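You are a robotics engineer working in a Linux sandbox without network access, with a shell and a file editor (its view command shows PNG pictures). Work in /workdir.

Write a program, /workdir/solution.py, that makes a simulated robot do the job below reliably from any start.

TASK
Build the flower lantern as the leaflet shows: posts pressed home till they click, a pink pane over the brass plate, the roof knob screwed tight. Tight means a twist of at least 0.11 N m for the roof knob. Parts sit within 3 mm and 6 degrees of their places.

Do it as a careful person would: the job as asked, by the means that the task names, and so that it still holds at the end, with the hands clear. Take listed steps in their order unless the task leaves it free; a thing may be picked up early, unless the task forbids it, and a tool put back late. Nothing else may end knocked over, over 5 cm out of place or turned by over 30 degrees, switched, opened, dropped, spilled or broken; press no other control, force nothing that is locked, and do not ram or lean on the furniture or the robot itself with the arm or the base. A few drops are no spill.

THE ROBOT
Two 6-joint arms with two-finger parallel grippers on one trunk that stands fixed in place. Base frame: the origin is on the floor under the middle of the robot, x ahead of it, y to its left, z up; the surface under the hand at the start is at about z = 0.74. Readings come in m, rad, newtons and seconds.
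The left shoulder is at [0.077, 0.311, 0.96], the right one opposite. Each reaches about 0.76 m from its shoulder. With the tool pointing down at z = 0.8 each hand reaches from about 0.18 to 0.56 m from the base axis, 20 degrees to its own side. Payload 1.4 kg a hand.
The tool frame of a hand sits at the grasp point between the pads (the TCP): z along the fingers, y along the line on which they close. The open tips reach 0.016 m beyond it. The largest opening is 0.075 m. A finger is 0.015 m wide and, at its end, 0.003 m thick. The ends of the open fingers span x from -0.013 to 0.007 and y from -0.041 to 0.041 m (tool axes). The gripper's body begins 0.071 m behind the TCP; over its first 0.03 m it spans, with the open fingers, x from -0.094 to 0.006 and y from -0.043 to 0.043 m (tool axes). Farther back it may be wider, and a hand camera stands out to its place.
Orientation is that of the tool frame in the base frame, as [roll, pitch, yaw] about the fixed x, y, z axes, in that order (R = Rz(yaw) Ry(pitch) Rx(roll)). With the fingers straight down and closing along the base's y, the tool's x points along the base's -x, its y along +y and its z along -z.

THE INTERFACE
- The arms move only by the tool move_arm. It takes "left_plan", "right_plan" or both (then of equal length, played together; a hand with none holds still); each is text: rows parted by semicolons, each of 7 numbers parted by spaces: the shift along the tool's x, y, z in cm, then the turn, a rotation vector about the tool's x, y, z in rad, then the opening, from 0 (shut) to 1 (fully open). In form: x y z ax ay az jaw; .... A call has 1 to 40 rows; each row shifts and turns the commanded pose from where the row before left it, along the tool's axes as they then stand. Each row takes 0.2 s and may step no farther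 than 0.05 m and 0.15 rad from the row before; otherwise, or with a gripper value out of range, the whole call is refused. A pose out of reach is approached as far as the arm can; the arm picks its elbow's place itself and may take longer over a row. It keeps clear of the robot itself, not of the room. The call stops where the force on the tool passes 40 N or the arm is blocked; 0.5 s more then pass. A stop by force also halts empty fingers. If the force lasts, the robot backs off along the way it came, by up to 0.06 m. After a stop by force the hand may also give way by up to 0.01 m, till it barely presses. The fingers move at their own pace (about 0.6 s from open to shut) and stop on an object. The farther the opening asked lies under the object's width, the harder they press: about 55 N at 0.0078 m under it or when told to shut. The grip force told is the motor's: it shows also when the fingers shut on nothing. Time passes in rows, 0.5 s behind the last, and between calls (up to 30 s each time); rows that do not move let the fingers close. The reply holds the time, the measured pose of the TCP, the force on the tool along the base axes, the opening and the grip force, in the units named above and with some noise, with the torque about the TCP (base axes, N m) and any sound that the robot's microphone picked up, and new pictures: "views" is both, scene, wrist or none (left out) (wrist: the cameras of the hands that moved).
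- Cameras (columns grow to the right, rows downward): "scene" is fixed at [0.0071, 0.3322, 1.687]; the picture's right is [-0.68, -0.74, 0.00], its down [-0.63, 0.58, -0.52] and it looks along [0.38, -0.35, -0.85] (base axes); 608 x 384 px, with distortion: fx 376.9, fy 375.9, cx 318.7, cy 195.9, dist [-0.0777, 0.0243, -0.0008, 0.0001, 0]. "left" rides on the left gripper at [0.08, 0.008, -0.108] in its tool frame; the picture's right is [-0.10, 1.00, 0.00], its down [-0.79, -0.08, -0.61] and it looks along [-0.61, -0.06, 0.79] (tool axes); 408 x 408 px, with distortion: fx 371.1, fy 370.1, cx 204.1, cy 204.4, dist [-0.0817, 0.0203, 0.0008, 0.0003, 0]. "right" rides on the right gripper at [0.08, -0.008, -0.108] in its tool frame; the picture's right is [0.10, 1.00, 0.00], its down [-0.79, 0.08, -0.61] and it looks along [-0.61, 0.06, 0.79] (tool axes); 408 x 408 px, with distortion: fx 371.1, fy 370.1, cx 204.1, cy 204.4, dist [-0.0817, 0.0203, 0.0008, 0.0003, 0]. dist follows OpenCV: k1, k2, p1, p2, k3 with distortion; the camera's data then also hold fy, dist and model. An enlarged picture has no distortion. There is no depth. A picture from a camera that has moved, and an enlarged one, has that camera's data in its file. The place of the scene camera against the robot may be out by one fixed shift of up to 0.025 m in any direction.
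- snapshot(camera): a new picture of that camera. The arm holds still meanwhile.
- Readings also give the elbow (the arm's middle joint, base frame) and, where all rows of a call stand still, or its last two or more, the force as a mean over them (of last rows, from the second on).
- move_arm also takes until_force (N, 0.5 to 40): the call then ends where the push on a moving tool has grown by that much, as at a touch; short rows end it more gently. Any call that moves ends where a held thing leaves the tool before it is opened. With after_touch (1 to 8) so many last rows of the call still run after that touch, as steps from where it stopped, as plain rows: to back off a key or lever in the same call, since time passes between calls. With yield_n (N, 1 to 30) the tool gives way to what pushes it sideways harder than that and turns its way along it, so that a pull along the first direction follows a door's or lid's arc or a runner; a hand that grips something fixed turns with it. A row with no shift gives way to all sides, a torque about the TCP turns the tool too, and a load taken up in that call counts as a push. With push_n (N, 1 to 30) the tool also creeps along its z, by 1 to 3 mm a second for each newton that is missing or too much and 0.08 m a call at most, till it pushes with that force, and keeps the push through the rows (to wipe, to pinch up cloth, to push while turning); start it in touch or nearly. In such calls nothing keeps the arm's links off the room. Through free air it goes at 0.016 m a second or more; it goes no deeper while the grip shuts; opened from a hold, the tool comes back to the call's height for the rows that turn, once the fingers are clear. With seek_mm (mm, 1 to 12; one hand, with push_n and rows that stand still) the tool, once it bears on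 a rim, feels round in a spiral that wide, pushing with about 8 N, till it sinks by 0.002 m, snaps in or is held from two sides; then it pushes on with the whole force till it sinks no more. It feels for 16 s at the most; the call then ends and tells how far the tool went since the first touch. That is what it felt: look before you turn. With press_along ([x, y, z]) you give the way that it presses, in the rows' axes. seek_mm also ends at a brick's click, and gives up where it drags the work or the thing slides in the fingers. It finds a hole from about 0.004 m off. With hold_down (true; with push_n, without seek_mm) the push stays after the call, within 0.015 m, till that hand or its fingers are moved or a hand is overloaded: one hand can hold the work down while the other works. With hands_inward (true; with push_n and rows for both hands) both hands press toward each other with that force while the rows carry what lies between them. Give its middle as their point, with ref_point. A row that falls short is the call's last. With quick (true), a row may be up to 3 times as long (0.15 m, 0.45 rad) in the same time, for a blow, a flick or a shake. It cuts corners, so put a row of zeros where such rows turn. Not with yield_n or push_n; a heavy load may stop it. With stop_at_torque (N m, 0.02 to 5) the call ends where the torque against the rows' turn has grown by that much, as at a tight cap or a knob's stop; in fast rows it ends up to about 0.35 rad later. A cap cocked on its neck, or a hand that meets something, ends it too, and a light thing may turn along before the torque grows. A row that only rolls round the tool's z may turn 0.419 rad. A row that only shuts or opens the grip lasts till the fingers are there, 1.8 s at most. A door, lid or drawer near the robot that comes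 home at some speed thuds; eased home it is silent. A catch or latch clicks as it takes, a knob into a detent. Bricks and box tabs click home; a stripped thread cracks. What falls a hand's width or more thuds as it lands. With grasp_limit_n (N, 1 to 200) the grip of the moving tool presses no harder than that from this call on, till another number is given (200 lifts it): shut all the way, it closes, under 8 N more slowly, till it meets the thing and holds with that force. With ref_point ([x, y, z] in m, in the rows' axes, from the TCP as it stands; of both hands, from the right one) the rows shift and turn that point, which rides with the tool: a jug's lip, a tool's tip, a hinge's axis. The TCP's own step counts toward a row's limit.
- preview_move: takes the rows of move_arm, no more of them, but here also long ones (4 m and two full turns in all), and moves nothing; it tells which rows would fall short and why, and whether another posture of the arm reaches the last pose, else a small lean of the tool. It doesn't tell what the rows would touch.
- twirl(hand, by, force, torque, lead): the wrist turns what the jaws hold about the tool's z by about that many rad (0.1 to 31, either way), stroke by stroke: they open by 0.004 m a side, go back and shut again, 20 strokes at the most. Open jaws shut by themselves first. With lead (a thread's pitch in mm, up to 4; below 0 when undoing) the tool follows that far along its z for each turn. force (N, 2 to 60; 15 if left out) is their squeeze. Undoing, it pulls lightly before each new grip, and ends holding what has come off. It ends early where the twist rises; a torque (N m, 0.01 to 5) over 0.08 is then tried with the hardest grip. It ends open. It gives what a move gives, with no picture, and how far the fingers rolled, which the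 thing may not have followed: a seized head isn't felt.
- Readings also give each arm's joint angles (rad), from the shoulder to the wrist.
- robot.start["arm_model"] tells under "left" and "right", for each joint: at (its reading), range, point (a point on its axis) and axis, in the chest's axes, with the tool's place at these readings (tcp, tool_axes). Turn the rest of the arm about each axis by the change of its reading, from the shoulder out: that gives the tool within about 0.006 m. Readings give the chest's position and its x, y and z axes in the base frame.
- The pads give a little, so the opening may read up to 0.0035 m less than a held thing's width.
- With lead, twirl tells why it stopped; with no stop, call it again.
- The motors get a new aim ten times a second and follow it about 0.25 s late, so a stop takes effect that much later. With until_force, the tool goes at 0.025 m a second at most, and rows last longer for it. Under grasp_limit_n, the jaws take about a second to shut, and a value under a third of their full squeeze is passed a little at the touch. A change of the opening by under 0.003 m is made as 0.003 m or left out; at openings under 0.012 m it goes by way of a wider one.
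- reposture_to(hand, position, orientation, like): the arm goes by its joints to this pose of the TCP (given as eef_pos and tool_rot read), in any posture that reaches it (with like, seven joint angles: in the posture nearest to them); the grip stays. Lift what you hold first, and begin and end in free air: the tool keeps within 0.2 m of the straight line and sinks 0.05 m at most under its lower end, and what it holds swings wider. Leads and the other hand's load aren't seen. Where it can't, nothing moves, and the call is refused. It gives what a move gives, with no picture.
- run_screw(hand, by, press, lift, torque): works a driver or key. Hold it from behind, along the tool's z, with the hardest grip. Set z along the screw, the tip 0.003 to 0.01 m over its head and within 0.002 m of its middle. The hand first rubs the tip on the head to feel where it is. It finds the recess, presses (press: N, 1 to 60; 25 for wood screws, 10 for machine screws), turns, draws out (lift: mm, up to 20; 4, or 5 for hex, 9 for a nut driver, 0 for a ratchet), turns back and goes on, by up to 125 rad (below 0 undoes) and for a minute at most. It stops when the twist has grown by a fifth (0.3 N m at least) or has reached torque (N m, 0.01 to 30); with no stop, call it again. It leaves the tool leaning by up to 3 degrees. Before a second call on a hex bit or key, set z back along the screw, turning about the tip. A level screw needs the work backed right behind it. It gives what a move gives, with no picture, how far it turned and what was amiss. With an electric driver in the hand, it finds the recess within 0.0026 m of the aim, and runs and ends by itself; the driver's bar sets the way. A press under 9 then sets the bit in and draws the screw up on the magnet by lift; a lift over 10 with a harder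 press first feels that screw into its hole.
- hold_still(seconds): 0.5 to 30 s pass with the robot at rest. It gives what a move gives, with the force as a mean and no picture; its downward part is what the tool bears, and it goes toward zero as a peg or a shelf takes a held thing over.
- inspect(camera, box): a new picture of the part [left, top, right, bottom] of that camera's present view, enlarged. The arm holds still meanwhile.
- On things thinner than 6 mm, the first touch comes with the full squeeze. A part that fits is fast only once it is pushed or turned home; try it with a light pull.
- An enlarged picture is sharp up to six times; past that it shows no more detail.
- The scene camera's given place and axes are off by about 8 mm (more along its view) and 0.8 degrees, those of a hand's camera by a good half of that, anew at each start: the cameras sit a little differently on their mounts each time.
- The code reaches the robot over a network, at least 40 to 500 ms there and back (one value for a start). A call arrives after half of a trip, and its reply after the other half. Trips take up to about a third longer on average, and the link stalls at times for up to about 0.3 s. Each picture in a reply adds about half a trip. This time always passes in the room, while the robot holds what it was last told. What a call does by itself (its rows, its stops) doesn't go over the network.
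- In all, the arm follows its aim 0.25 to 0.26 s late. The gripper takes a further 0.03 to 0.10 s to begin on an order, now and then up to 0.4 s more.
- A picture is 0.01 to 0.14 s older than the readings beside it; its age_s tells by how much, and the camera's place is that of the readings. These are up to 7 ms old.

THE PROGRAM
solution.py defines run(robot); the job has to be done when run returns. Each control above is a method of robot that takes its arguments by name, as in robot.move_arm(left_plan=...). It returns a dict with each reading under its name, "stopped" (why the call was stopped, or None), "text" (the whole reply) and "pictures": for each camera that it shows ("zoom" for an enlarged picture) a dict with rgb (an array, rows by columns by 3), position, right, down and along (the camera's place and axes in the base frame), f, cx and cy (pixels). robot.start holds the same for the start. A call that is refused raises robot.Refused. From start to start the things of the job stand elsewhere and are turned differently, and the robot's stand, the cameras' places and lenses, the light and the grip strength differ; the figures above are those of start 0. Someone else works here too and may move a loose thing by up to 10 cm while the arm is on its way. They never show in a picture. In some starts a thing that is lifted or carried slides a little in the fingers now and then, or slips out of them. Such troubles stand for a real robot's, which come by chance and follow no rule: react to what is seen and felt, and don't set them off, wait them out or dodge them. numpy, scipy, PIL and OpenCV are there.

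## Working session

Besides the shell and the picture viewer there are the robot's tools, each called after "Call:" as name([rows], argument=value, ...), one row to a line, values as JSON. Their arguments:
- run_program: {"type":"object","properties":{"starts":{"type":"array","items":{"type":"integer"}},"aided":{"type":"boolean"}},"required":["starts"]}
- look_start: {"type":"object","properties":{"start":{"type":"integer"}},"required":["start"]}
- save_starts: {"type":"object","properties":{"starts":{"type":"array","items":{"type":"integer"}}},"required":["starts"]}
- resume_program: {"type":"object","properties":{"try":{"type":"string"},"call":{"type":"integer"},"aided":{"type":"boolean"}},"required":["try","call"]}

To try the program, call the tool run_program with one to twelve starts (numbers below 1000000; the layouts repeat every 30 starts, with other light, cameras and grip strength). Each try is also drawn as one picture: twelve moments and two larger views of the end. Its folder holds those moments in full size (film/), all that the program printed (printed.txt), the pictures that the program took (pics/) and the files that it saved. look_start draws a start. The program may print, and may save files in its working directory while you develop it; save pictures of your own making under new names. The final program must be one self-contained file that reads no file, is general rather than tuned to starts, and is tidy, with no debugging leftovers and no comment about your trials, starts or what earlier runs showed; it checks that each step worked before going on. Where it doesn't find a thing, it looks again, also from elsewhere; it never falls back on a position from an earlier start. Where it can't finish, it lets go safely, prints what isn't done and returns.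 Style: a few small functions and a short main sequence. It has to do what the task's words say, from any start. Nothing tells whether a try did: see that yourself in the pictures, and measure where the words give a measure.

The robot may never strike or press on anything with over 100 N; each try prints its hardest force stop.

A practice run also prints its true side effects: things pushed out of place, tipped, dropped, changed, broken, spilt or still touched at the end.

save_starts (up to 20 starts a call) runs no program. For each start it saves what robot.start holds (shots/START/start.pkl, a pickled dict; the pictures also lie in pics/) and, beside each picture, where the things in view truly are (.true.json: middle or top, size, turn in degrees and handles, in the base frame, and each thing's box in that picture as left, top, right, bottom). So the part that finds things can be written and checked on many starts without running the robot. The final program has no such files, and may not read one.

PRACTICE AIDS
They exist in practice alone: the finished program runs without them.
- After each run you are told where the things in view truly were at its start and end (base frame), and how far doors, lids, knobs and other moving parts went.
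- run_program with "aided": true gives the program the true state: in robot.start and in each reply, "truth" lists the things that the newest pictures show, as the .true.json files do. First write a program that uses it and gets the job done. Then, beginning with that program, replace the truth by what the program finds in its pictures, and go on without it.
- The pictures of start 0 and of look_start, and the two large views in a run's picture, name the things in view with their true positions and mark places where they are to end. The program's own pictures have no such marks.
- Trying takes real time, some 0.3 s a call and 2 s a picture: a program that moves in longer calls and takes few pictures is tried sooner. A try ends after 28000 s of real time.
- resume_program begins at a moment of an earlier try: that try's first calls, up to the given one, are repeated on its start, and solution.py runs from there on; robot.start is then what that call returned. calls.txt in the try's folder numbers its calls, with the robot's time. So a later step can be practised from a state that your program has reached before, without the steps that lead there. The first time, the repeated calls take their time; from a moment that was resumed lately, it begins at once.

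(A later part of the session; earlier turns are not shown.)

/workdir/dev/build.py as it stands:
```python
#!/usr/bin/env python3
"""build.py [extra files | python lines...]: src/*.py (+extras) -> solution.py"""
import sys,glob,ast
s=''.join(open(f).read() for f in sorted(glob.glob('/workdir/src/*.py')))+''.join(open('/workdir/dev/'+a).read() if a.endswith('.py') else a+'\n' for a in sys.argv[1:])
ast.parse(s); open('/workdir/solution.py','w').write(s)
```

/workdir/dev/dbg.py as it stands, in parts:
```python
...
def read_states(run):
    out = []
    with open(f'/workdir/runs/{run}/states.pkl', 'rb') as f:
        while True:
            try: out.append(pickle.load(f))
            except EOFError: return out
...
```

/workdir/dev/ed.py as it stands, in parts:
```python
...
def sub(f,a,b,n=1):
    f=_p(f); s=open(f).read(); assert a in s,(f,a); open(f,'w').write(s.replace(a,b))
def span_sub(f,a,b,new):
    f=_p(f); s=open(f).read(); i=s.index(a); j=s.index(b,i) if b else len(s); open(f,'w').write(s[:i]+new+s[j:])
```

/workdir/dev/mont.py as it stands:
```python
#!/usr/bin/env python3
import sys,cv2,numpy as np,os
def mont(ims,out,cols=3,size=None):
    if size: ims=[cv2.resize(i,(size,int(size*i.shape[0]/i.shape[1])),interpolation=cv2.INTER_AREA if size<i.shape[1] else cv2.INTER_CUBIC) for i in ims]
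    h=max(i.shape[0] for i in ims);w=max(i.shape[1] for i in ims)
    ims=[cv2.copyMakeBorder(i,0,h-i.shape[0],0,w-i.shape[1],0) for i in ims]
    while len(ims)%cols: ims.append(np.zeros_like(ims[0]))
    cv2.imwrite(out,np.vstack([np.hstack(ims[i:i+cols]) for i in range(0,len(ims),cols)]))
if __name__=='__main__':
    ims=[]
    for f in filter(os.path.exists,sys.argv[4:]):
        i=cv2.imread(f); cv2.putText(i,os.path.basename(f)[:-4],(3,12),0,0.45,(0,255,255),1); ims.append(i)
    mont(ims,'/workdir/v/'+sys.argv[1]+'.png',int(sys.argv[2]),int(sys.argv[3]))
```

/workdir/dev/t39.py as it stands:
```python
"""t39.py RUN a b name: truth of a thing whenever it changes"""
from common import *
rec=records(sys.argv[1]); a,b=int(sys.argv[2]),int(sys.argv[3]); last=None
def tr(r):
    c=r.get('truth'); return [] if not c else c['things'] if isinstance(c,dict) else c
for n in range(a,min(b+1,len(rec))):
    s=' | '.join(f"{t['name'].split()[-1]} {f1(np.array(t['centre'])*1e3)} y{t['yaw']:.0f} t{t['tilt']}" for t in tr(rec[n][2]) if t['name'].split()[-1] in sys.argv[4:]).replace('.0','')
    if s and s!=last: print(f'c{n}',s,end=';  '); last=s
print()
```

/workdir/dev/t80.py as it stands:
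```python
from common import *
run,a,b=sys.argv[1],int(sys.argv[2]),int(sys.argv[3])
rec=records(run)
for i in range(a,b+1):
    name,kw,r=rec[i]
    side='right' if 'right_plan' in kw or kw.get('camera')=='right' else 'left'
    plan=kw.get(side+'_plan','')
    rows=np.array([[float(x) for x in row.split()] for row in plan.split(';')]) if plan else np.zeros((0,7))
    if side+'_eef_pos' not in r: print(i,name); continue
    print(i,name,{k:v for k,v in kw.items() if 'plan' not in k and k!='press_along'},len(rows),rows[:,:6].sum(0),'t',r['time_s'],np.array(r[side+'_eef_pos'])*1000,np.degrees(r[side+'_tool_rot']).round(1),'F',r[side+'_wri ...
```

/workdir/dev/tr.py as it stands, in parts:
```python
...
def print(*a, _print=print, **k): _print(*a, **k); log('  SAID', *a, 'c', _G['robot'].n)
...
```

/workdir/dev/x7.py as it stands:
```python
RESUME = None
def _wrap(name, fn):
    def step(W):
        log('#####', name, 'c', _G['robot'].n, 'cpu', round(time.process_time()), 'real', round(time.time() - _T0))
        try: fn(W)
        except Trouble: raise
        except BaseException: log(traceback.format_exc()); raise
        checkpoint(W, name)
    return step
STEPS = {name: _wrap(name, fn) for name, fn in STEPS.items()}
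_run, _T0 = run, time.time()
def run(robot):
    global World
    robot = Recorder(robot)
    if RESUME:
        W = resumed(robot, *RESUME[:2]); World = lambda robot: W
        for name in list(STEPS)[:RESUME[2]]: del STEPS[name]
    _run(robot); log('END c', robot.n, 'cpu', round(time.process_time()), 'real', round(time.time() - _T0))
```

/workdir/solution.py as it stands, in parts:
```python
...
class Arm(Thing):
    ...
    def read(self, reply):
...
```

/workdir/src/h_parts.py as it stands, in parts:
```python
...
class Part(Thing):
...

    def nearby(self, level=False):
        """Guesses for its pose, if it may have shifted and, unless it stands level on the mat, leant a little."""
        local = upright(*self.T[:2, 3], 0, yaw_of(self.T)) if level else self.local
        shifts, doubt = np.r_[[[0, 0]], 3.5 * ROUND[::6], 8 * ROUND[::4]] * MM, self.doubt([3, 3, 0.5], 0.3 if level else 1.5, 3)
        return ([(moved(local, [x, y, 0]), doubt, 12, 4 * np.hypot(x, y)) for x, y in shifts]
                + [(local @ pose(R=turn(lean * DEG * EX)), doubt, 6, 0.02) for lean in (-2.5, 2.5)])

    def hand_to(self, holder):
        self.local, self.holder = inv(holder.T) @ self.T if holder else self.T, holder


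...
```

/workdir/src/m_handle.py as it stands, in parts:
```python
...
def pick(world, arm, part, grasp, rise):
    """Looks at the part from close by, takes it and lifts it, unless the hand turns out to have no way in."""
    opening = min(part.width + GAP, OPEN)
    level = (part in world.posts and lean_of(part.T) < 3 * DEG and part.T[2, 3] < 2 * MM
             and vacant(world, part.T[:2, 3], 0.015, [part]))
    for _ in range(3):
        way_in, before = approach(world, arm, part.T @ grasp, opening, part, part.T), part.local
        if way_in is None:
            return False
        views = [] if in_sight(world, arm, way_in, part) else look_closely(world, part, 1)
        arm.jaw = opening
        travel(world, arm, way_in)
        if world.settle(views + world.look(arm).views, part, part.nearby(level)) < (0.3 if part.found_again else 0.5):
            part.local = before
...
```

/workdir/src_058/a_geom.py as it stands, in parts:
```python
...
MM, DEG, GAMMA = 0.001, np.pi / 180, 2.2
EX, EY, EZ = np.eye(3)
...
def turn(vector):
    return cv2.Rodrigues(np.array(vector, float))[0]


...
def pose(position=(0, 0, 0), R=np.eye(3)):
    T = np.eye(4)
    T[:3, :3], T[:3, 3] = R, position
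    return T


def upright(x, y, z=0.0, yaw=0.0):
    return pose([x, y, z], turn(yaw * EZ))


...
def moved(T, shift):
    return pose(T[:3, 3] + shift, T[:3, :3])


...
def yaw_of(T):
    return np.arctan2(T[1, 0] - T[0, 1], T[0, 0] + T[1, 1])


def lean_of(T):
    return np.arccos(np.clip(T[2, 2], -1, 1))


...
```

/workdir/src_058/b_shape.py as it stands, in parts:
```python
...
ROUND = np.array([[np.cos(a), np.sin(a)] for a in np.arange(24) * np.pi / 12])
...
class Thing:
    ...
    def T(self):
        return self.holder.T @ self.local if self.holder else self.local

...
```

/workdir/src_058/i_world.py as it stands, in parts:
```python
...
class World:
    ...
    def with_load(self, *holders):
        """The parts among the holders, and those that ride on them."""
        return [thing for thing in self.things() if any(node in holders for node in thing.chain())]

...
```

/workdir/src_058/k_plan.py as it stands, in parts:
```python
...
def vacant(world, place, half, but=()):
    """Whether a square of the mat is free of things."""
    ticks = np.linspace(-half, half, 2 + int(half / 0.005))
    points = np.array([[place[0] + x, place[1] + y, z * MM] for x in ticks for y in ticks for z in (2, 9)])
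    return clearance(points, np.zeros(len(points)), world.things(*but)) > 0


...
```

```bash
cd /workdir/dev; ./around 058_start471 "c675" 22 12 | cut -c1-200; python3 t80.py 058_start471 664 682 | cut -c1-200; python3 t39.py 058_start471 664 690 knob roof| tr ';' '\n'; grep -i "hardest" -r ../runs/058_start471/*.txt | head
```

```text
  sunk 1.8,-.3,-1.4,0,-.2,0 -1.1,2.0,7.1
  n0642 release l board 267/302  .1,-.3,.1,0,0,.1 | base 47/55 -.1,-.3,0,0,0,-.1
  settled knob .74 -1.0,-.2,.4,0,-.4,0
  chose right  tilt 0 0,0,28.0 headings 45.1,119.7
  n0644 pick r board 146/162  -.2,-.1,.2,.1,0,-.1
  settled knob .66 .2,1.0,.1,2.4,0,0
  n0646 pick r board 140/155  -.1,-.5,0,0,0,.1
  settled knob .72 -.2,-.2,.1,0,-.3,0
  n0650 pick r board 97/111  -.2,-1.1,.2,0,0,.1
  picked True .0261 .4,0,-1.1,.1,.1,-.1
  n0654 watch r board 190/190  -.2,0,0,.1,-.3,.1 | roof 103/149 -.1,.3,0,0,0,.3 | base 0/0 0,0,0,0,0,0 | knob 20/25 0,0,0,0,0,0
  n0658 watch r board 178/185  0,-.2,.3,0,-.1,0 | roof 132/204 -.1,0,0,0,0,0 | base 0/0 0,0,0,0,0,0 | knob 35/50 -.1,0,.1,0,0,0
  aligned .1,.6,11.3,0,0,0 4.5,3.8,1.7
  pushed 5 -78.4,-177.6,197.4,-.1,-.4,0 3.1,2.1,6.8
  n0661 watch r board 176/183  .2,.1,-.4,0,0,0 | roof 104/141 .2,.2,0,0,0,-.1 | base 5/5 0,0,0,0,0,0 | knob 18/25 .1,0,-.1,0,0,0
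  n0668 watch r board 183/189  -.7,-.6,0,.1,-.1,-.2 | roof 136/205 -.1,-.2,0,0,0,0 | base 0/0 0,0,0,0,0,0 | knob 31/50 -.1,0,.2,0,0,0
  n0671 watch r board 178/186  0,.2,0,0,.1,-.1 | roof 132/200 .2,0,0,0,0,0 | base 0/0 0,0,0,0,0,0 | knob 32/50 -.1,0,.2,0,0,0
  aligned -.2,.3,10.7,0,.1,0 1.6,2.7,.6
    c673 move_arm {'push_n': 5, 'seek_mm': 4} the right tool went since the first touch: [-.0012, .0004, -.0015]
  pushed 5 -81.9,-175.9,195.1,-2.7,-1.1,0 4.9,1.6,10.8
  n0674 watch r board 176/183  2.1,-.8,-.8,.3,.2,.2 | roof 110/144 -.5,.4,0,0,0,.9 | base 0/0 0,0,0,0,0,.1 | knob 18/25 0,0,.1,0,0,0
  entered .2,-1.2,6.6,-2.8,-1.3,0 4.9,1.6,10.8
    c675 move_arm {'stop_at_torque': .14} stopped in row 20 (right hand): the force on the tool passed its limit at 40 N (the readings are from after 
  rolled -189.6 False [-.04, 0, .01] -7.7,-3.3,-3.9
  n0678 regrip r board 125/127  .1,.2,.2,0,-.1,0 | roof 109/146 .2,.5,0,0,0,-3.1 | base 6/6 0,0,0,0,0,0 | knob 33/37 0,0,-.4,0,0,0
  gap 6.0 roof -2.0 base -124.1,-43.5,0,0,0,-.1
  rolled -190.1 False [-.05, .09, .06] 5.0,.9,3.8
  n0686 regrip r board 141/144  .2,.1,.3,0,0,0 | roof 103/143 -.2,-.3,0,0,0,-2.2 | base 3/4 0,0,0,0,0,0 | knob 34/38 0,0,-.2,0,0,0
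  gap 5.4 roof -4.2 base -124.1,-43.5,0,0,0,-.1
  rolled -189.9 False [.04, .05, .04] 5.3,1.3,1.0
  n0693 regrip r board 131/133  .3,.2,.2,0,-.1,.2 | roof 103/143 -.1,0,0,0,0,-.1 | base 1/5 0,0,0,0,0,0 | knob 36/38 0,0,0,0,0,0
  gap 4.8 roof -4.3 base -124.1,-43.5,0,0,0,-.1
  rolled -190.0 False [-.05, .06, .05] .7,.5,.3
  n0703 regrip r board 129/132  .3,.2,.2,0,-.1,.2 | roof 109/143 -.1,-.1,0,0,0,0 | base 1/5 0,0,0,0,0,0 | knob 33/38 0,0,-.1,0,0,0
  gap 4.2 roof -4.3 base -124.1,-43.5,0,0,0,-.1
664 move_arm {} 2 [ 0.   -0.01 -0.11 -0.   -0.    0.  ] t 957.0 [ 367.6 -150.9  973.8] [177.6   1.2 -63.8] F [-3.9, -2.7, -1.5] M [0.0, -0.03, 0.02] op 0.0261 None None
665 move_arm {} 2 [ 0.01  0.1   0.08  0.   -0.   -0.  ] t 958.0 [ 367.4 -151.6  973.2] [177.5   1.2 -63.8] F [1.6, 2.0, 1.6] M [-0.04, -0.03, -0.02] op 0.0261 None None
666 move_arm {} 2 [-0.03  0.07  0.04  0.   -0.   -0.  ] t 959.0 [ 365.2 -152.4  972.4] [177.7   1.2 -63.6] F [4.8, 2.7, 1.8] M [-0.05, 0.01, 0.0] op 0.0261 None None
667 move_arm {} 2 [ 0.01 -0.09 -0.02 -0.   -0.    0.  ] t 960.0 [ 366.1 -151.9  973.3] [177.7   1.4 -63.7] F [-5.3, -3.9, -3.1] M [-0.03, -0.11, -0.01] op 0.0261 None None
668 snapshot
669 inspect
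670 move_arm {} 2 [ 0.06  0.04  0.05 -0.    0.    0.  ] t 961.9 [ 366.1 -152.5  972.4] [177.5   1.5 -63.8] F [1.6, 2.7, 0.6] M [0.01, -0.03, -0.02] op 0.0261 None None
671 snapshot
672 inspect
673 move_arm {'push_n': 5, 'seek_mm': 4} 5 [0. 0. 0. 0. 0. 0.] t 980.1 [ 364.  -150.8  966.7] [178.8  -1.  -63.1] F [4.9, 1.6, 10.8] M [-0.16, 0.3, -0.04] op 0.0261 None None
674 snapshot
675 move_arm {'stop_at_torque': 0.14} 39 [-1.26  0.24 -0.37 -0.17  0.07  3.3 ] t 986.8 [ 365.  -146.3  970.1] [ 179.3   -5.1 -152.2] F [-7.7, -3.3, -3.9] M [-0.04, 0.0, 0.01] op 0.0265 None stopped in
676 move_arm {} 1 [0. 0. 0. 0. 0. 0.] t 987.8 [ 364.6 -145.6  969.9] [ 179.4   -5.  -152. ] F [1.7, 1.3, 1.5] M [0.0, -0.02, -0.03] op 0.0445 None None
677 move_arm {} 19 [ 0.81 -0.32  0.35  0.08 -0.03 -1.56] t 992.2 [ 363.4 -154.2  965.4] [178.3  -1.  -62.7] F [4.7, 2.7, 1.7] M [0.01, 0.03, -0.03] op 0.0445 None None
678 snapshot
679 move_arm {} 2 [-0.02 -0.3  -0.15 -0.01 -0.03  0.  ] t 993.6 [ 366.1 -151.3  967.6] [178.3   0.4 -62.9] F [-4.1, -0.9, -2.3] M [0.01, -0.03, -0.05] op 0.0445 None None
680 move_arm {} 2 [ 0.04 -0.02  0.01 -0.01 -0.01 -0.  ] t 994.6 [ 367.2 -151.7  968.2] [177.9   1.3 -62.7] F [-4.4, -1.1, -1.7] M [-0.03, -0.04, -0.03] op 0.0445 None None
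681 move_arm {} 1 [0. 0. 0. 0. 0. 0.] t 996.2 [ 366.8 -151.4  968. ] [177.9   1.5 -62.8] F [-1.9, -0.2, 0.2] M [-0.02, -0.01, -0.01] op 0.0264 None None
682 move_arm {'stop_at_torque': 0.14} 40 [-0.92  0.47 -0.18 -0.02  0.01  3.32] t 1006.0 [ 371.1 -147.6  970. ] [-177.6   -1.7  108. ] F [4.3, 1.9, 3.0] M [-0.05, -0.03, 0.03] op 0.0261 None None
c664 roof 369,-144,911 y0 t0 | knob 370,-142,963 y-38 t5
  c665 roof 369,-144,911 y0 t0 | knob 369,-142,962 y-38 t5
  c666 roof 369,-144,911 y0 t0 | knob 367,-144,961 y-38 t5
  c667 roof 369,-144,911 y0 t0 | knob 368,-143,963 y-38 t5
  c668 roof 369,-144,911 y0 t0 | knob 368,-142,963 y-38 t5
  c670 roof 369,-144,911 y0 t0 | knob 368,-143,962 y-38 t5
  c673 roof 368,-144,911 y1 t0 | knob 368,-144,958 y-36 t0
  c675 roof 368,-143,913 y-2 t1 | knob 368,-143,959 y-126 t1
  c676 roof 369,-143,911 y-2 t0 | knob 369,-143,958 y-126 t0
  c682 roof 368,-144,911 y-4 t0 | knob 368,-144,957 y45 t0
  c689 roof 368,-144,911 y-4 t0 | knob 368,-144,958 y45 t0
  c690 roof 368,-143,911 y-4 t0 | knob 368,-143,957 y-144 t0
  
```

```bash
cd /workdir/dev; python3 t39.py 058_start471 636 660 knob | tr ';' '\n'; python3 t39.py 058_start467 578 600 knob | tr ';' '\n';  python3 mont.py a 3 600 ../runs/058_start471/n0644a.jpg ../runs/058_start471/n0646a.jpg ../runs/058_start471/n0650a.jpg ../runs/058_start471/n0654a.jpg ../runs/058_start471/n0658a.jpg ../runs/058_start471/n0658b.jpg
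```

```text
c636 knob 345,51,774 y-115 t2
  c637 knob 348,50,769 y-114 t3
  c638 knob 349,50,762 y-114 t2
  c640 knob 349,50,762 y-114 t0
  c650 knob 350,49,762 y-114 t1
  c652 knob 349,48,777 y-114 t1
  c653 knob 368,-143,969 y-39 t3
  c656 knob 369,-142,964 y-39 t3
  c657 knob 368,-143,962 y-39 t3
  c660 knob 368,-143,959 y-38 t5
  
c583 knob 320,120,762 y-87 t0
  c586 knob 321,120,762 y-88 t0
  c588 knob 320,117,776 y-88 t0
  c589 knob 318,-76,971 y-89 t1
  c592 knob 318,-76,965 y-88 t1
  c593 knob 320,-75,962 y-88 t2
  c594 knob 319,-76,961 y-88 t2
  
```

View /workdir/v/a.png

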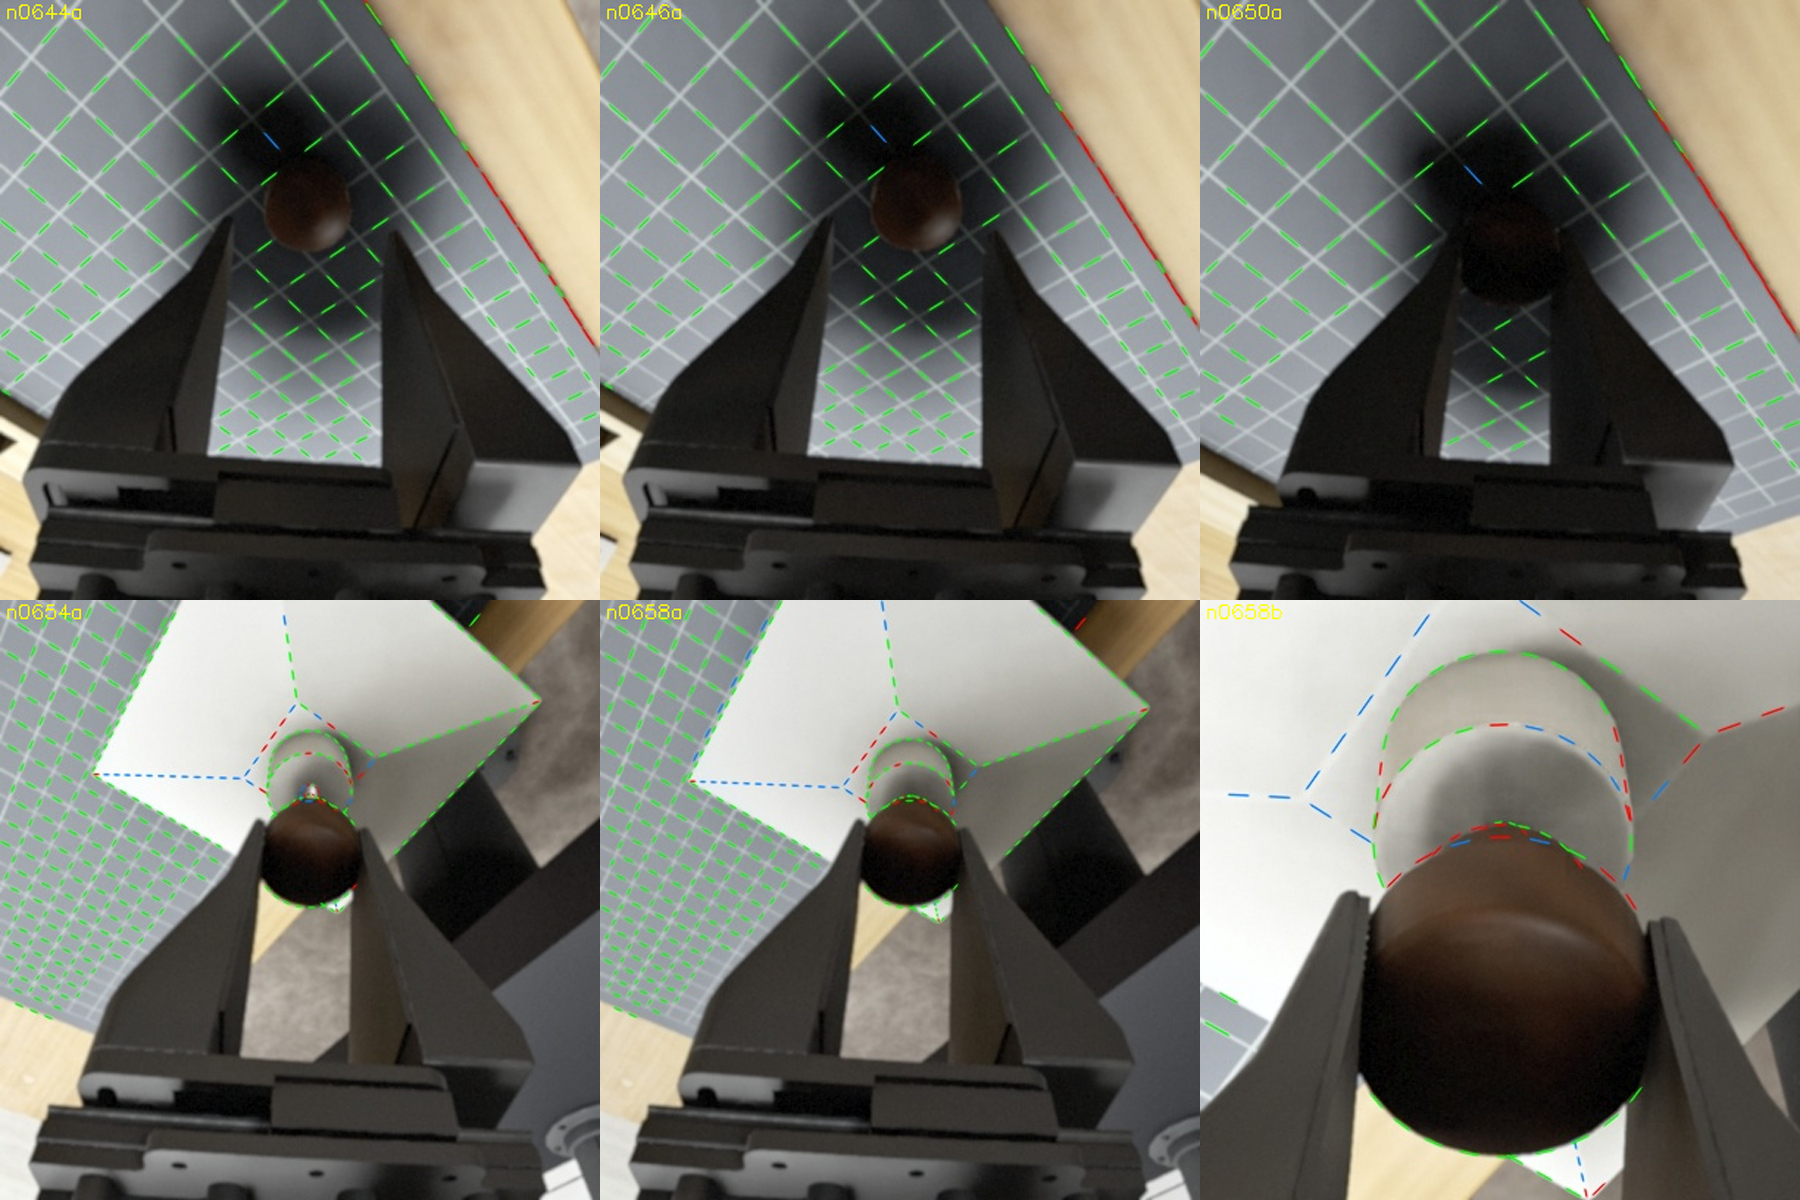

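```bash
cd /workdir/dev; python3 - <<'E'
from ed import *
span_sub('h_parts.py','    def nearby(self','    def hand_to','''    def nearby(self, level=False):
        """Guesses for its pose, if it may have shifted and, unless it stands level on the mat, leant a little."""
        local = upright(*self.T[:2, 3], 0, yaw_of(self.T)) if level else self.local
        shifts, doubt = np.r_[[[0, 0]], 3.5 * ROUND[::6], 8 * ROUND[::4]] * MM, self.doubt([3, 3, 0.5], 0.3 if level else 1.5, 3)
        leaning = [(local @ pose(R=turn(lean * DEG * EX)), doubt, 6, 0.02) for lean in (-2.5, 2.5) if not level]
        return [(moved(local, [x, y, 0]), doubt, 12, 4 * np.hypot(x, y)) for x, y in shifts] + leaning

''')
sub('m_handle.py','''    level = (part in world.posts and lean_of(part.T) < 3 * DEG and part.T[2, 3] < 2 * MM
             and vacant(world, part.T[:2, 3], 0.015, [part]))
''','''    level = (lean_of(part.T) < 5 * DEG and abs(part.T[2, 3]) < 2 * MM
             and vacant(world, part.T[:2, 3], part.width / 2, world.with_load(part)))
''')
E
cat ed.py; grep -n -A9 "def nearby" ../src/h_parts.py
(python3 t86.py ../runs/058_start47* ../runs/055_start4[0-3]* > /tmp/o1.txt 2>&1 &  python3 t86.py ../runs/058_start45* ../runs/058_start46* ../runs/055_start4[4-9]*  > /tmp/o2.txt 2>&1; wait); cat /tmp/o1.txt /tmp/o2.txt | wc -l; grep -h '!!\|Error' /tmp/o1.txt /tmp/o2.txt; cat /tmp/o1.txt /tmp/o2.txt | sort -k9 -n | head -12
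```

```text
import os
def _p(f): return next(p for p in ('/workdir/'+f,'/workdir/src/'+f,'/workdir/dev/'+f) if os.path.exists(p))
def sub(f,a,b,n=1):
    f=_p(f); s=open(f).read(); assert a in s,(f,a); open(f,'w').write(s.replace(a,b))
def span_sub(f,a,b,new):
    f=_p(f); s=open(f).read(); i=s.index(a); j=s.index(b,i) if b else len(s); open(f,'w').write(s[:i]+new+s[j:])
64:    def nearby(self, level=False):
65-        """Guesses for its pose, if it may have shifted and, unless it stands level on the mat, leant a little."""
66-        local = upright(*self.T[:2, 3], 0, yaw_of(self.T)) if level else self.local
67-        shifts, doubt = np.r_[[[0, 0]], 3.5 * ROUND[::6], 8 * ROUND[::4]] * MM, self.doubt([3, 3, 0.5], 0.3 if level else 1.5, 3)
68-        leaning = [(local @ pose(R=turn(lean * DEG * EX)), doubt, 6, 0.02) for lean in (-2.5, 2.5) if not level]
69-        return [(moved(local, [x, y, 0]), doubt, 12, 4 * np.hypot(x, y)) for x, y in shifts] + leaning
70-
71-    def hand_to(self, holder):
72-        self.local, self.holder = inv(holder.T) @ self.T if holder else self.T, holder
73-
182
471 98 knob old 0.72 lean 1.0 new 0.58 lean 0.0 diff -0.5,-0.5,0.5 !!
471 644 knob old 0.66 lean 2.4 new 0.63 lean 0.0 diff -0.8,-0.5,0.4 !!
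471 646 knob old 0.72 lean 2.5 new 0.62 lean 0.0 diff -0.8,-0.5,0.4 !!
473 58 cup old 0.52 lean 1.0 new 0.43 lean 0.0 diff -2.4,-0.0,0.3 !!
473 301 post old 0.94 lean 1.7 new 0.89 lean 0.0 diff -3.2,-0.1,-0.2 !!
473 305 post old 0.92 lean 1.7 new 0.89 lean 0.1 diff -3.2,-0.2,-0.2 !!
475 102 knob old 0.80 lean 1.6 new 0.65 lean 0.0 diff -0.5,-0.5,0.3 !!
475 579 knob old 0.81 lean 2.1 new 0.78 lean 0.0 diff -0.5,-0.1,-0.1 !!
479 655 knob old 0.76 lean 2.5 new 0.73 lean 0.0 diff -0.2,0.8,-0.0 !!
420 72 candle old 0.24 lean 1.8 new 0.19 lean 0.0 diff 2.0,-5.1,-0.0 !!
421 560 knob old 0.89 lean 2.4 new 0.82 lean 0.0 diff 0.4,-0.5,-0.0 !!
422 597 roof old 0.32 lean 3.2 new 0.28 lean 0.1 diff -2.7,-1.2,0.0 !!
428 621 knob old 0.80 lean 0.8 new 0.68 lean 0.0 diff -0.3,-0.4,0.5 !!
430 63 candle old 0.69 lean 1.1 new 0.58 lean 0.1 diff -0.3,0.2,-0.0 !!
430 203 knob old 0.62 lean 1.3 new 0.62 lean 0.0 diff -0.4,-0.0,0.1 !!
430 646 knob old 0.74 lean 2.5 new 0.72 lean 0.0 diff -0.7,-0.1,-0.0 !!
432 107 knob old 0.78 lean 1.4 new 0.69 lean 0.0 diff -0.3,-0.6,0.4 !!
433 267 knob old 0.86 lean 2.4 new 0.82 lean 0.0 diff -0.4,-0.9,0.5 !!
438 524 knob old 0.94 lean 1.3 new 0.77 lean 0.0 diff -0.7,-0.1,0.5 !!
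439 121 knob old 0.92 lean 1.1 new 0.84 lean 0.0 diff -0.1,-0.2,0.3 !!
453 114 knob old 0.86 lean 1.3 new 0.71 lean 0.0 diff -0.6,-0.2,0.4 !!
456 661 knob old 0.87 lean 2.2 new 0.85 lean 0.0 diff 0.3,-0.5,-0.1 !!
459 599 knob old 0.78 lean 2.3 new 0.75 lean 0.0 diff -0.6,-0.1,-0.1 !!
465 127 knob old 0.76 lean 0.9 new 0.68 lean 0.0 diff -0.3,-0.4,0.3 !!
465 589 knob old 0.66 lean 2.2 new 0.65 lean 0.0 diff -0.4,-0.6,-0.0 !!
467 582 knob old 0.98 lean 2.3 new 0.93 lean 0.0 diff 0.2,-0.6,-0.0 !!
447 114 knob old 0.76 lean 1.3 new 0.65 lean 0.0 diff -0.0,-0.8,0.8 !!
471 617 knob old 0.14 lean 0.1 new 0.15 lean 0.0 diff -0.1,0.0,0.0 
420 72 candle old 0.24 lean 1.8 new 0.19 lean 0.0 diff 2.0,-5.1,-0.0 !!
439 561 roof old 0.18 lean 0.7 new 0.19 lean 0.1 diff 2.9,4.2,-0.2 
422 597 roof old 0.32 lean 3.2 new 0.28 lean 0.1 diff -2.7,-1.2,0.0 !!
473 58 cup old 0.52 lean 1.0 new 0.43 lean 0.0 diff -2.4,-0.0,0.3 !!
430 185 knob old 0.47 lean 0.3 new 0.47 lean 0.0 diff 0.0,0.1,-0.1 
473 56 cup old 0.51 lean 0.5 new 0.50 lean 0.1 diff 0.0,0.1,0.0 
421 544 knob old 0.52 lean 0.0 new 0.52 lean 0.0 diff -0.0,-0.0,-0.0 
421 56 cup old 0.53 lean 0.3 new 0.53 lean 0.1 diff 0.0,0.0,-0.1 
430 63 candle old 0.69 lean 1.1 new 0.58 lean 0.1 diff -0.3,0.2,-0.0 !!
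471 98 knob old 0.72 lean 1.0 new 0.58 lean 0.0 diff -0.5,-0.5,0.5 !!
479 87 candle old 0.61 lean 0.3 new 0.59 lean 0.1 diff 0.1,-0.1,-0.1 
```

```bash
cd /workdir/dev; python3 unused.py; ./build.py dbg.py tr.py x7.py "RESUME=('058_start473',327,3)"; python3 - <<'E'
from common import *
print([(n,t) for n,t,s in read_states('058_start473') if 320<n<340])
E
nohup sh all.sh t18.py > /tmp/all18.txt 2>&1 &
```

```text
unused import os
unused def truths
unused local resumed t
unused local _pd s
unused local _pd o
unused local _fh W
unused local _fh view
unused local _fh2 view
unused local _fh2 W
unused local _fh2 o
unused local run World
unused attr lastpic
['import pickle, sys, time, os, traceback', "_log = open('log.txt', 'w', buffering=1)", 'def truths(r):', "    c = r['truth']; return c['things'] if isinstance(c, dict) else c", "        self.r, self.Refused, self.start, self.f, self.n = robot, robot.Refused, robot.start, open('rec.pkl', 'wb'), 0", '        pickle.dump((name, kw, d), self.f); self.f.flush()', "            extra = [l for l in reply['text'].split('\\n') if not l.startswith(('stops so far', 'time_s', 'left_', 'right_', 'chest', 'left joints', 'right joints', 'truth')) and name not in ('snapshot', 'inspect')]", "_states = open('states.pkl', 'wb')", "    pickle.dump((_G['robot'].n, tag, dump_state(W)), _states); _states.flush()", "    with open(f'/workdir/runs/{run}/states.pkl', 'rb') as f:", '            try: out.append(pickle.load(f))', "    with open(f'/workdir/runs/{run}/rec.pkl', 'rb') as f: st = pickle.load(f)[2]", "    with open(f'/workdir/runs/{run}/rec.pkl', 'rb') as f:", '            r = pickle.load(f)', "            pickle.dump(r if i == 0 else (r[0], r[1], {**r[2], 'pictures': {}}), robot.f)"]
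[(325, 'look'), (327, 'recover'), (329, 'look'), (331, 'look'), (333, 'look'), (334, 'post'), (337, 'look')]
```

Call:
resume_program(try="058_start473", call=327, aided=true)

```text
start 473: the program ran to its end; ended at 1557 s after 482 calls; force stops 0; side effects: none; picture: runs/059_start473/film.png
truly, at the start (base frame, m): battery candle middle [0.464, 0.259, 0.778], turned -24.0 degrees; flower pane middle [0.536, -0.252, 0.797], turned 0.0 degrees; flower pane middle [0.536, -0.312, 0.797], turned 0.0 degrees; flower pane middle [0.536, -0.432, 0.797], turned 0.0 degrees; flower pane middle [0.536, -0.372, 0.797], turned 0.0 degrees; top frame middle [0.327, 0.248, 0.753], turned 6.0 degrees; lantern roof middle [0.327, -0.411, 0.783], turned -171.0 degrees; lantern post middle [0.553, 0.23, 0.807], turned -90.0 degrees; lantern post middle [0.553, 0.17, 0.807], turned -90.0 degrees; lantern post middle [0.553, 0.11, 0.807], turned -90.0 degrees; lantern post middle [0.553, 0.05, 0.807], turned -90.0 degrees; roof knob middle [0.312, -0.294, 0.762], turned 111.0 degrees
truly, at the end (base frame, m): flower pane middle [0.412, -0.168, 0.821], turned 89.0 degrees; flower pane middle [0.367, -0.214, 0.821], turned -1.0 degrees; flower pane middle [0.322, -0.168, 0.821], turned 89.0 degrees; top frame middle [0.368, -0.169, 0.878], turned 89.0 degrees; lantern roof middle [0.368, -0.169, 0.911], turned 177.0 degrees; lantern post middle [0.323, -0.123, 0.821], turned 179.0 degrees; lantern post middle [0.322, -0.213, 0.821], turned -90.0 degrees; lantern post middle [0.412, -0.214, 0.821], turned -90.0 degrees; roof knob middle [0.368, -0.169, 0.952], turned -162.0 degrees; lantern base middle [0.368, -0.169, 0.763], turned -91.0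 degrees; work board middle [0.448, -0.1, 0.753], turned -90.0 degrees
Trying again, as the post found nothing to stand on.
The lantern is built.
```

```bash
cd /workdir/dev; ./around 059_start473 "nothing to stand" 8 25 | cut -c1-160; cat /tmp/all18.txt | tail -35 | cut -c1-200
```

```text
  n0336 watch r board 247/253  -.1,0,0,0,0,0 | base 126/164 -.1,-.2,0,0,0,-.1 | post 67/153 -.2,.1,.1,0,.1,0
  settled base .79 0,0,0,0,0,0
  aligned .1,.2,12.3,.2,.1,.2 -3.3,-.8,-1.0
  pushed 5 .3,-.1,5.2,.2,.1,.1 .5,-.4,.9
  pushed 5 1.1,.6,-2.6,.3,0,.1 -1.5,-.5,1.1
  pushed 5 1.3,.6,-10.4,.3,0,.1 .6,.3,1.8
  n0341 watch r board 208/217  -.1,.2,-.1,0,0,0 | base 112/125 .1,0,0,0,0,.1 | post 46/88 0,.1,0,0,0,0
  entered 1.3,1.0,-10.3,.4,0,0 .6,.3,1.8
  SAID Trying again, as the post found nothing to stand on. c 342
  FIND ['post', 'base'] c 342
  settled base .90 .2,-.3,-.5,0,0,-.1
  located base lead 1.00 1.00 3 on None -124.8,-69.5,11.5 lean .1 yaw -.2
== aside post c 349
  chose right  tilt 19.7 -3.4,-.1,120.7 headings -.3,0
  n0352 watch r board 134/136  .2,.8,-.1,-.2,.1,-.1 | base 0/0 0,0,0,0,0,0 | post 49/103 -.1,0,0,0,0,0
  pushed 5 -1.5,-.5,-7.4,-.2,.1,.1 -.7,-1.1,1.6
  pushed 5 -.9,-.4,-26.6,-.3,.1,.2 -.3,.4,1.7
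  pushed 5 -.8,0,-46.4,-.2,.1,0 -2.8,-1.3,7.1
  sunk -.8,0,-46.4,-.2,.1,0 -2.8,-1.3,7.1
  n0361 release r board 137/140  -.1,-1.0,.8,0,.1,.1 | base 0/0 -.1,.1,0,0,0,.1
  settled post .79 -.2,-.5,.3,.3,.1,-.6
  settled post .90 -2.3,-.1,-1.2,0,0,.3
  settled post .91 0,0,2.1,0,0,4.2
  settled post .39 -.3,-.8,-1.2,-1.0,.7,-.1
  settled post .38 -1.6,-135.4,47.2,-90.2,2.5,-1.0
  located post lead .74 .91 3 on None -8.1,-80.7,54.7 lean 0 yaw -.2
##### posts c 367 cpu 19 real 651
== post c 367 t 755.3
  FINAL post .1,.1,.1,0,0,0
== post c 367 t 755.3
  FINAL post .1,.2,.1,0,0,0
== post c 367 t 755.3
  chose right  tilt 10.0 -1.6,0,73.0 headings -.2,-.1
  n0368 pick r board 164/172  0,-.4,0,0,0,.2
0 cup:l30 cand:r10 base:r10 l30*-15,15 r10 l20 l30 l10 r10 r10 r10 r10 knob:r30 [30mm 6s] fram:l20 roof:r10 knob:r-0 | -125.0,-34.3 309 2380 0.000 52s
2 cup:l10 cand:l10 roof:l40 knob:r10 base:l20 l10*-7,-5 r20 l20 l30 l20 r20 r10 r10 r10 fram:l20 roof:l30 knob:r-0 | -125.0,-234.3 320 2460 0.000 32s
4 cup:l20 cand:l20 roof:r20 knob:r10 base:r20 l20*-1,5 r30 l20 l30 l10 r10 r10 r10 r10 fram:l20 roof:r20 knob:r-0 | -125.0,-134.3 320 2455 0.000 32s
6 cup:l10 cand:l10 knob:l10 base:l10 l20 l10 l10 l10 r10 r10 r10 r10 fram:l10 roof:r10 knob:r-0 [30mm 4s] | -125.0,-113.9 296 2258 0.000 28s
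8 cup:r10 cand:l-20*-16,14 cand:r10 base:r10 l20*-11,10 r10 l20 l30 l10 r10 r10 r10 r10 fram:l20 roof:r10 knob:r-0 | -125.0,-84.3 310 2397 0.000 28s
10 cup:r10 cand:l30 base:r10 knob:r40*-3,20 knob:l50*-3,21 [30mm 21s] knob:r-40*-3,20 knob:r20 l20 l10 l10 l10 r10 r10 r10 r10 fram:l10 roof:r10 knob:r-0 | -125.0,36.1 328 2589 0.000 77s
12 cup:r10 cand:r10 knob:r10 base:r10 l30*-15,15 r10 l20 l30 l10 r10 r10 r10 r10 fram:l20 roof:r10 knob:r-0 | -125.0,-34.3 308 2346 0.000 24s
14 cup:l10 cand:l20 knob:r-0 base:r10 l20 l10 l10 l10 r10 r10 r10 r10 fram:l10 roof:r10 knob:r-0 [30mm 5s] | -125.0,-63.9 298 2329 0.000 34s
16 cup:r10 cand:l30 knob:r-0 base:r10 l20*-7,10 r20 l20 l30 l10 r10 r10 r10 r10 fram:l20 roof:r10 knob:r-0 | -125.0,-84.3 310 2396 0.000 33s
18 cup:r40*-15,20 cup:r10 cand:r10 base:r10 r30 l30 l30 l20 r10 r10 r10 r20 fram:r-0 roof:r10 knob:r-0 | -125.0,65.7 293 2242 0.000 24s
20 cup:l10 cand:l10 roof:r40 base:l20 l20*-15,0 r10 l20 l30 l10 r20 r10 r10 r10 fram:l20 roof:l30 knob:r-0 | -125.0,-184.3 309 2406 0.000 30s
22 cup:r10 cand:l30 knob:r30 base:r10 l30*-7,15 r20 l20 l30 l10 r10 r10 r10 r10 fram:l20 roof:r10 knob:r-0 | -125.0,-34.3 310 2387 0.000 34s
24 cup:r10 cand:r10 knob:r10 base:r10 l30*-15,15 r10 l20 l30 l10 r10 r10 r10 r10 fram:l20 roof:r10 knob:r-0 | -125.0,-34.3 308 2334 0.000 26s
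26 cup:r20 cand:l20 roof:r10 base:r20 l20*-11,9 r20 l20 l30 l10 r10 r10 r10 r10 fram:l20 roof:r10 knob:r-0 | -125.0,-134.3 310 2369 0.000 27s
28 cup:l-10 cand:l10 knob:l10 base:l10 l20 l10 l10 l10 r10 r10 r10 r10 fram:l10 roof:r10 knob:r-0 | -125.0,-163.9 295 2262 0.000 21s
1 cup:r50*-3,26 cup:l30 cand:r10 knob:l10 base:r10 r40*5,8 r30 l20 l30 l10 r10 r10 r10 r10 fram:r10 roof:r10 knob:l-0*-15,15 knob:r-0 | -125.0,-34.3 330 2506 0.000 38s
3 cup:r10 cand:r20 knob:r10 base:r10 l20*-7,10 r20 l20 l30 l10 r10 r10 r10 r10 fram:l20 roof:r10 knob:r-0 | -125.0,-84.3 308 2341 0.000 31s
5 cup:r20 cand:r10 base:r10 l20*-15,10 r10 l20 l30 l10 r10 r10 r10 r10 knob:r30 fram:l20 roof:r10 knob:r-0 | -125.0,-84.3 308 2361 0.000 46s
7 cup:r10 cand:r10 base:r10 l20 l10 l10 l10 r10 r10 r10 r10 fram:l10 roof:r10 knob:r-0 | -125.0,-13.9 285 2198 0.000 26s
9 cup:r10 cand:l20 knob:r-0 base:r10 l20 l10 l10 l10 r10 r10 r10 r10 fram:l10 roof:r10 knob:r-0 [30mm 5s] | -125.0,-13.9 299 2332 0.000 31s
11 cup:l10 cand:l10 knob:l10 base:l10 l20 l10 l10 l10 r10 r10 r10 r10 fram:l10 roof:r10 knob:r-0 | -125.0,-113.9 295 2233 0.000 22s
13 cup:r10 cand:r10 knob:r10 base:r10 l30*-15,15 r10 l20 l30 l10 r10 r10 r10 r10 fram:l20 roof:r10 knob:r-0 | -125.0,-34.3 308 2353 0.000 24s
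15 cup:l20 cand:l20 roof:r20 knob:r10 base:r20 l20*-1,5 r30 l20 l30 l10 r10 r10 r10 r10 fram:l20 roof:r20 knob:r-0 | -125.0,-134.3 320 2442 0.000 32s
17 cup:l-10 cand:r10 knob:l10 base:r10 l20 l10 l10 l10 r10 r10 r10 r10 fram:l10 roof:r10 knob:r-0 [30mm 5s] | -125.0,-13.9 300 2362 0.000 32s
19 cup:r-0 cand:l-50*-15,15 cand:r10 knob:l10 base:r10 l30*-7,15 r20 l20 l30 l10 r10 r10 r10 r10 fram:l20 roof:r10 knob:r-0 | -125.0,-34.3 323 2500 0.014 36s
21 cup:r10 cand:r10 knob:r10 base:r10 l30*-5,14 r20 l20 l30 l10 r10 r10 r10 r10 fram:l20 roof:r10 knob:r-0 | -125.0,-34.3 308 2311 0.000 27s
23 cup:r20 cand:l30 base:r10 l30*-15,15 r10 l20 l30 l10 r10 r10 r10 r10 fram:l20 roof:r10 knob:r-0 | -125.0,-34.3 299 2329 0.000 25s
25 cup:r10 cand:r10 knob:r10 base:r10 r30 l30 l30 l20 r10 r10 r10 r20 fram:r20 roof:r10 knob:r-0 | -125.0,65.7 293 2242 0.000 24s
27 cup:r40*-16,11 cup:r10 cand:r20 knob:r10 base:r10 l20 l10 l10 l10 r10 r10 r10 r10 fram:l10 roof:r10 knob:r-0 | -125.0,36.1 308 2371 0.000 25s
29 cup:r-0 cand:r10 knob:l10 base:r10 l30*-7,15 r20 l20 l30 l10 r10 r10 r10 r10 fram:l20 roof:r10 knob:r-0 | -125.0,-34.3 310 2398 0.014 32s
```

```bash
cd /workdir/dev; ./build.py; python3 unused.py; cd ..; cp solution.py solution_060.py; cp -r src src_060; wc solution.py; awk 'length>130' solution.py | wc -l; python3 -c "import ast;ast.parse(open('solution.py').read())"; grep -n "open(\|pickle\|truth" solution.py
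```

```text
unused def run
[]
 1994 12887 98063 solution.py
0
```

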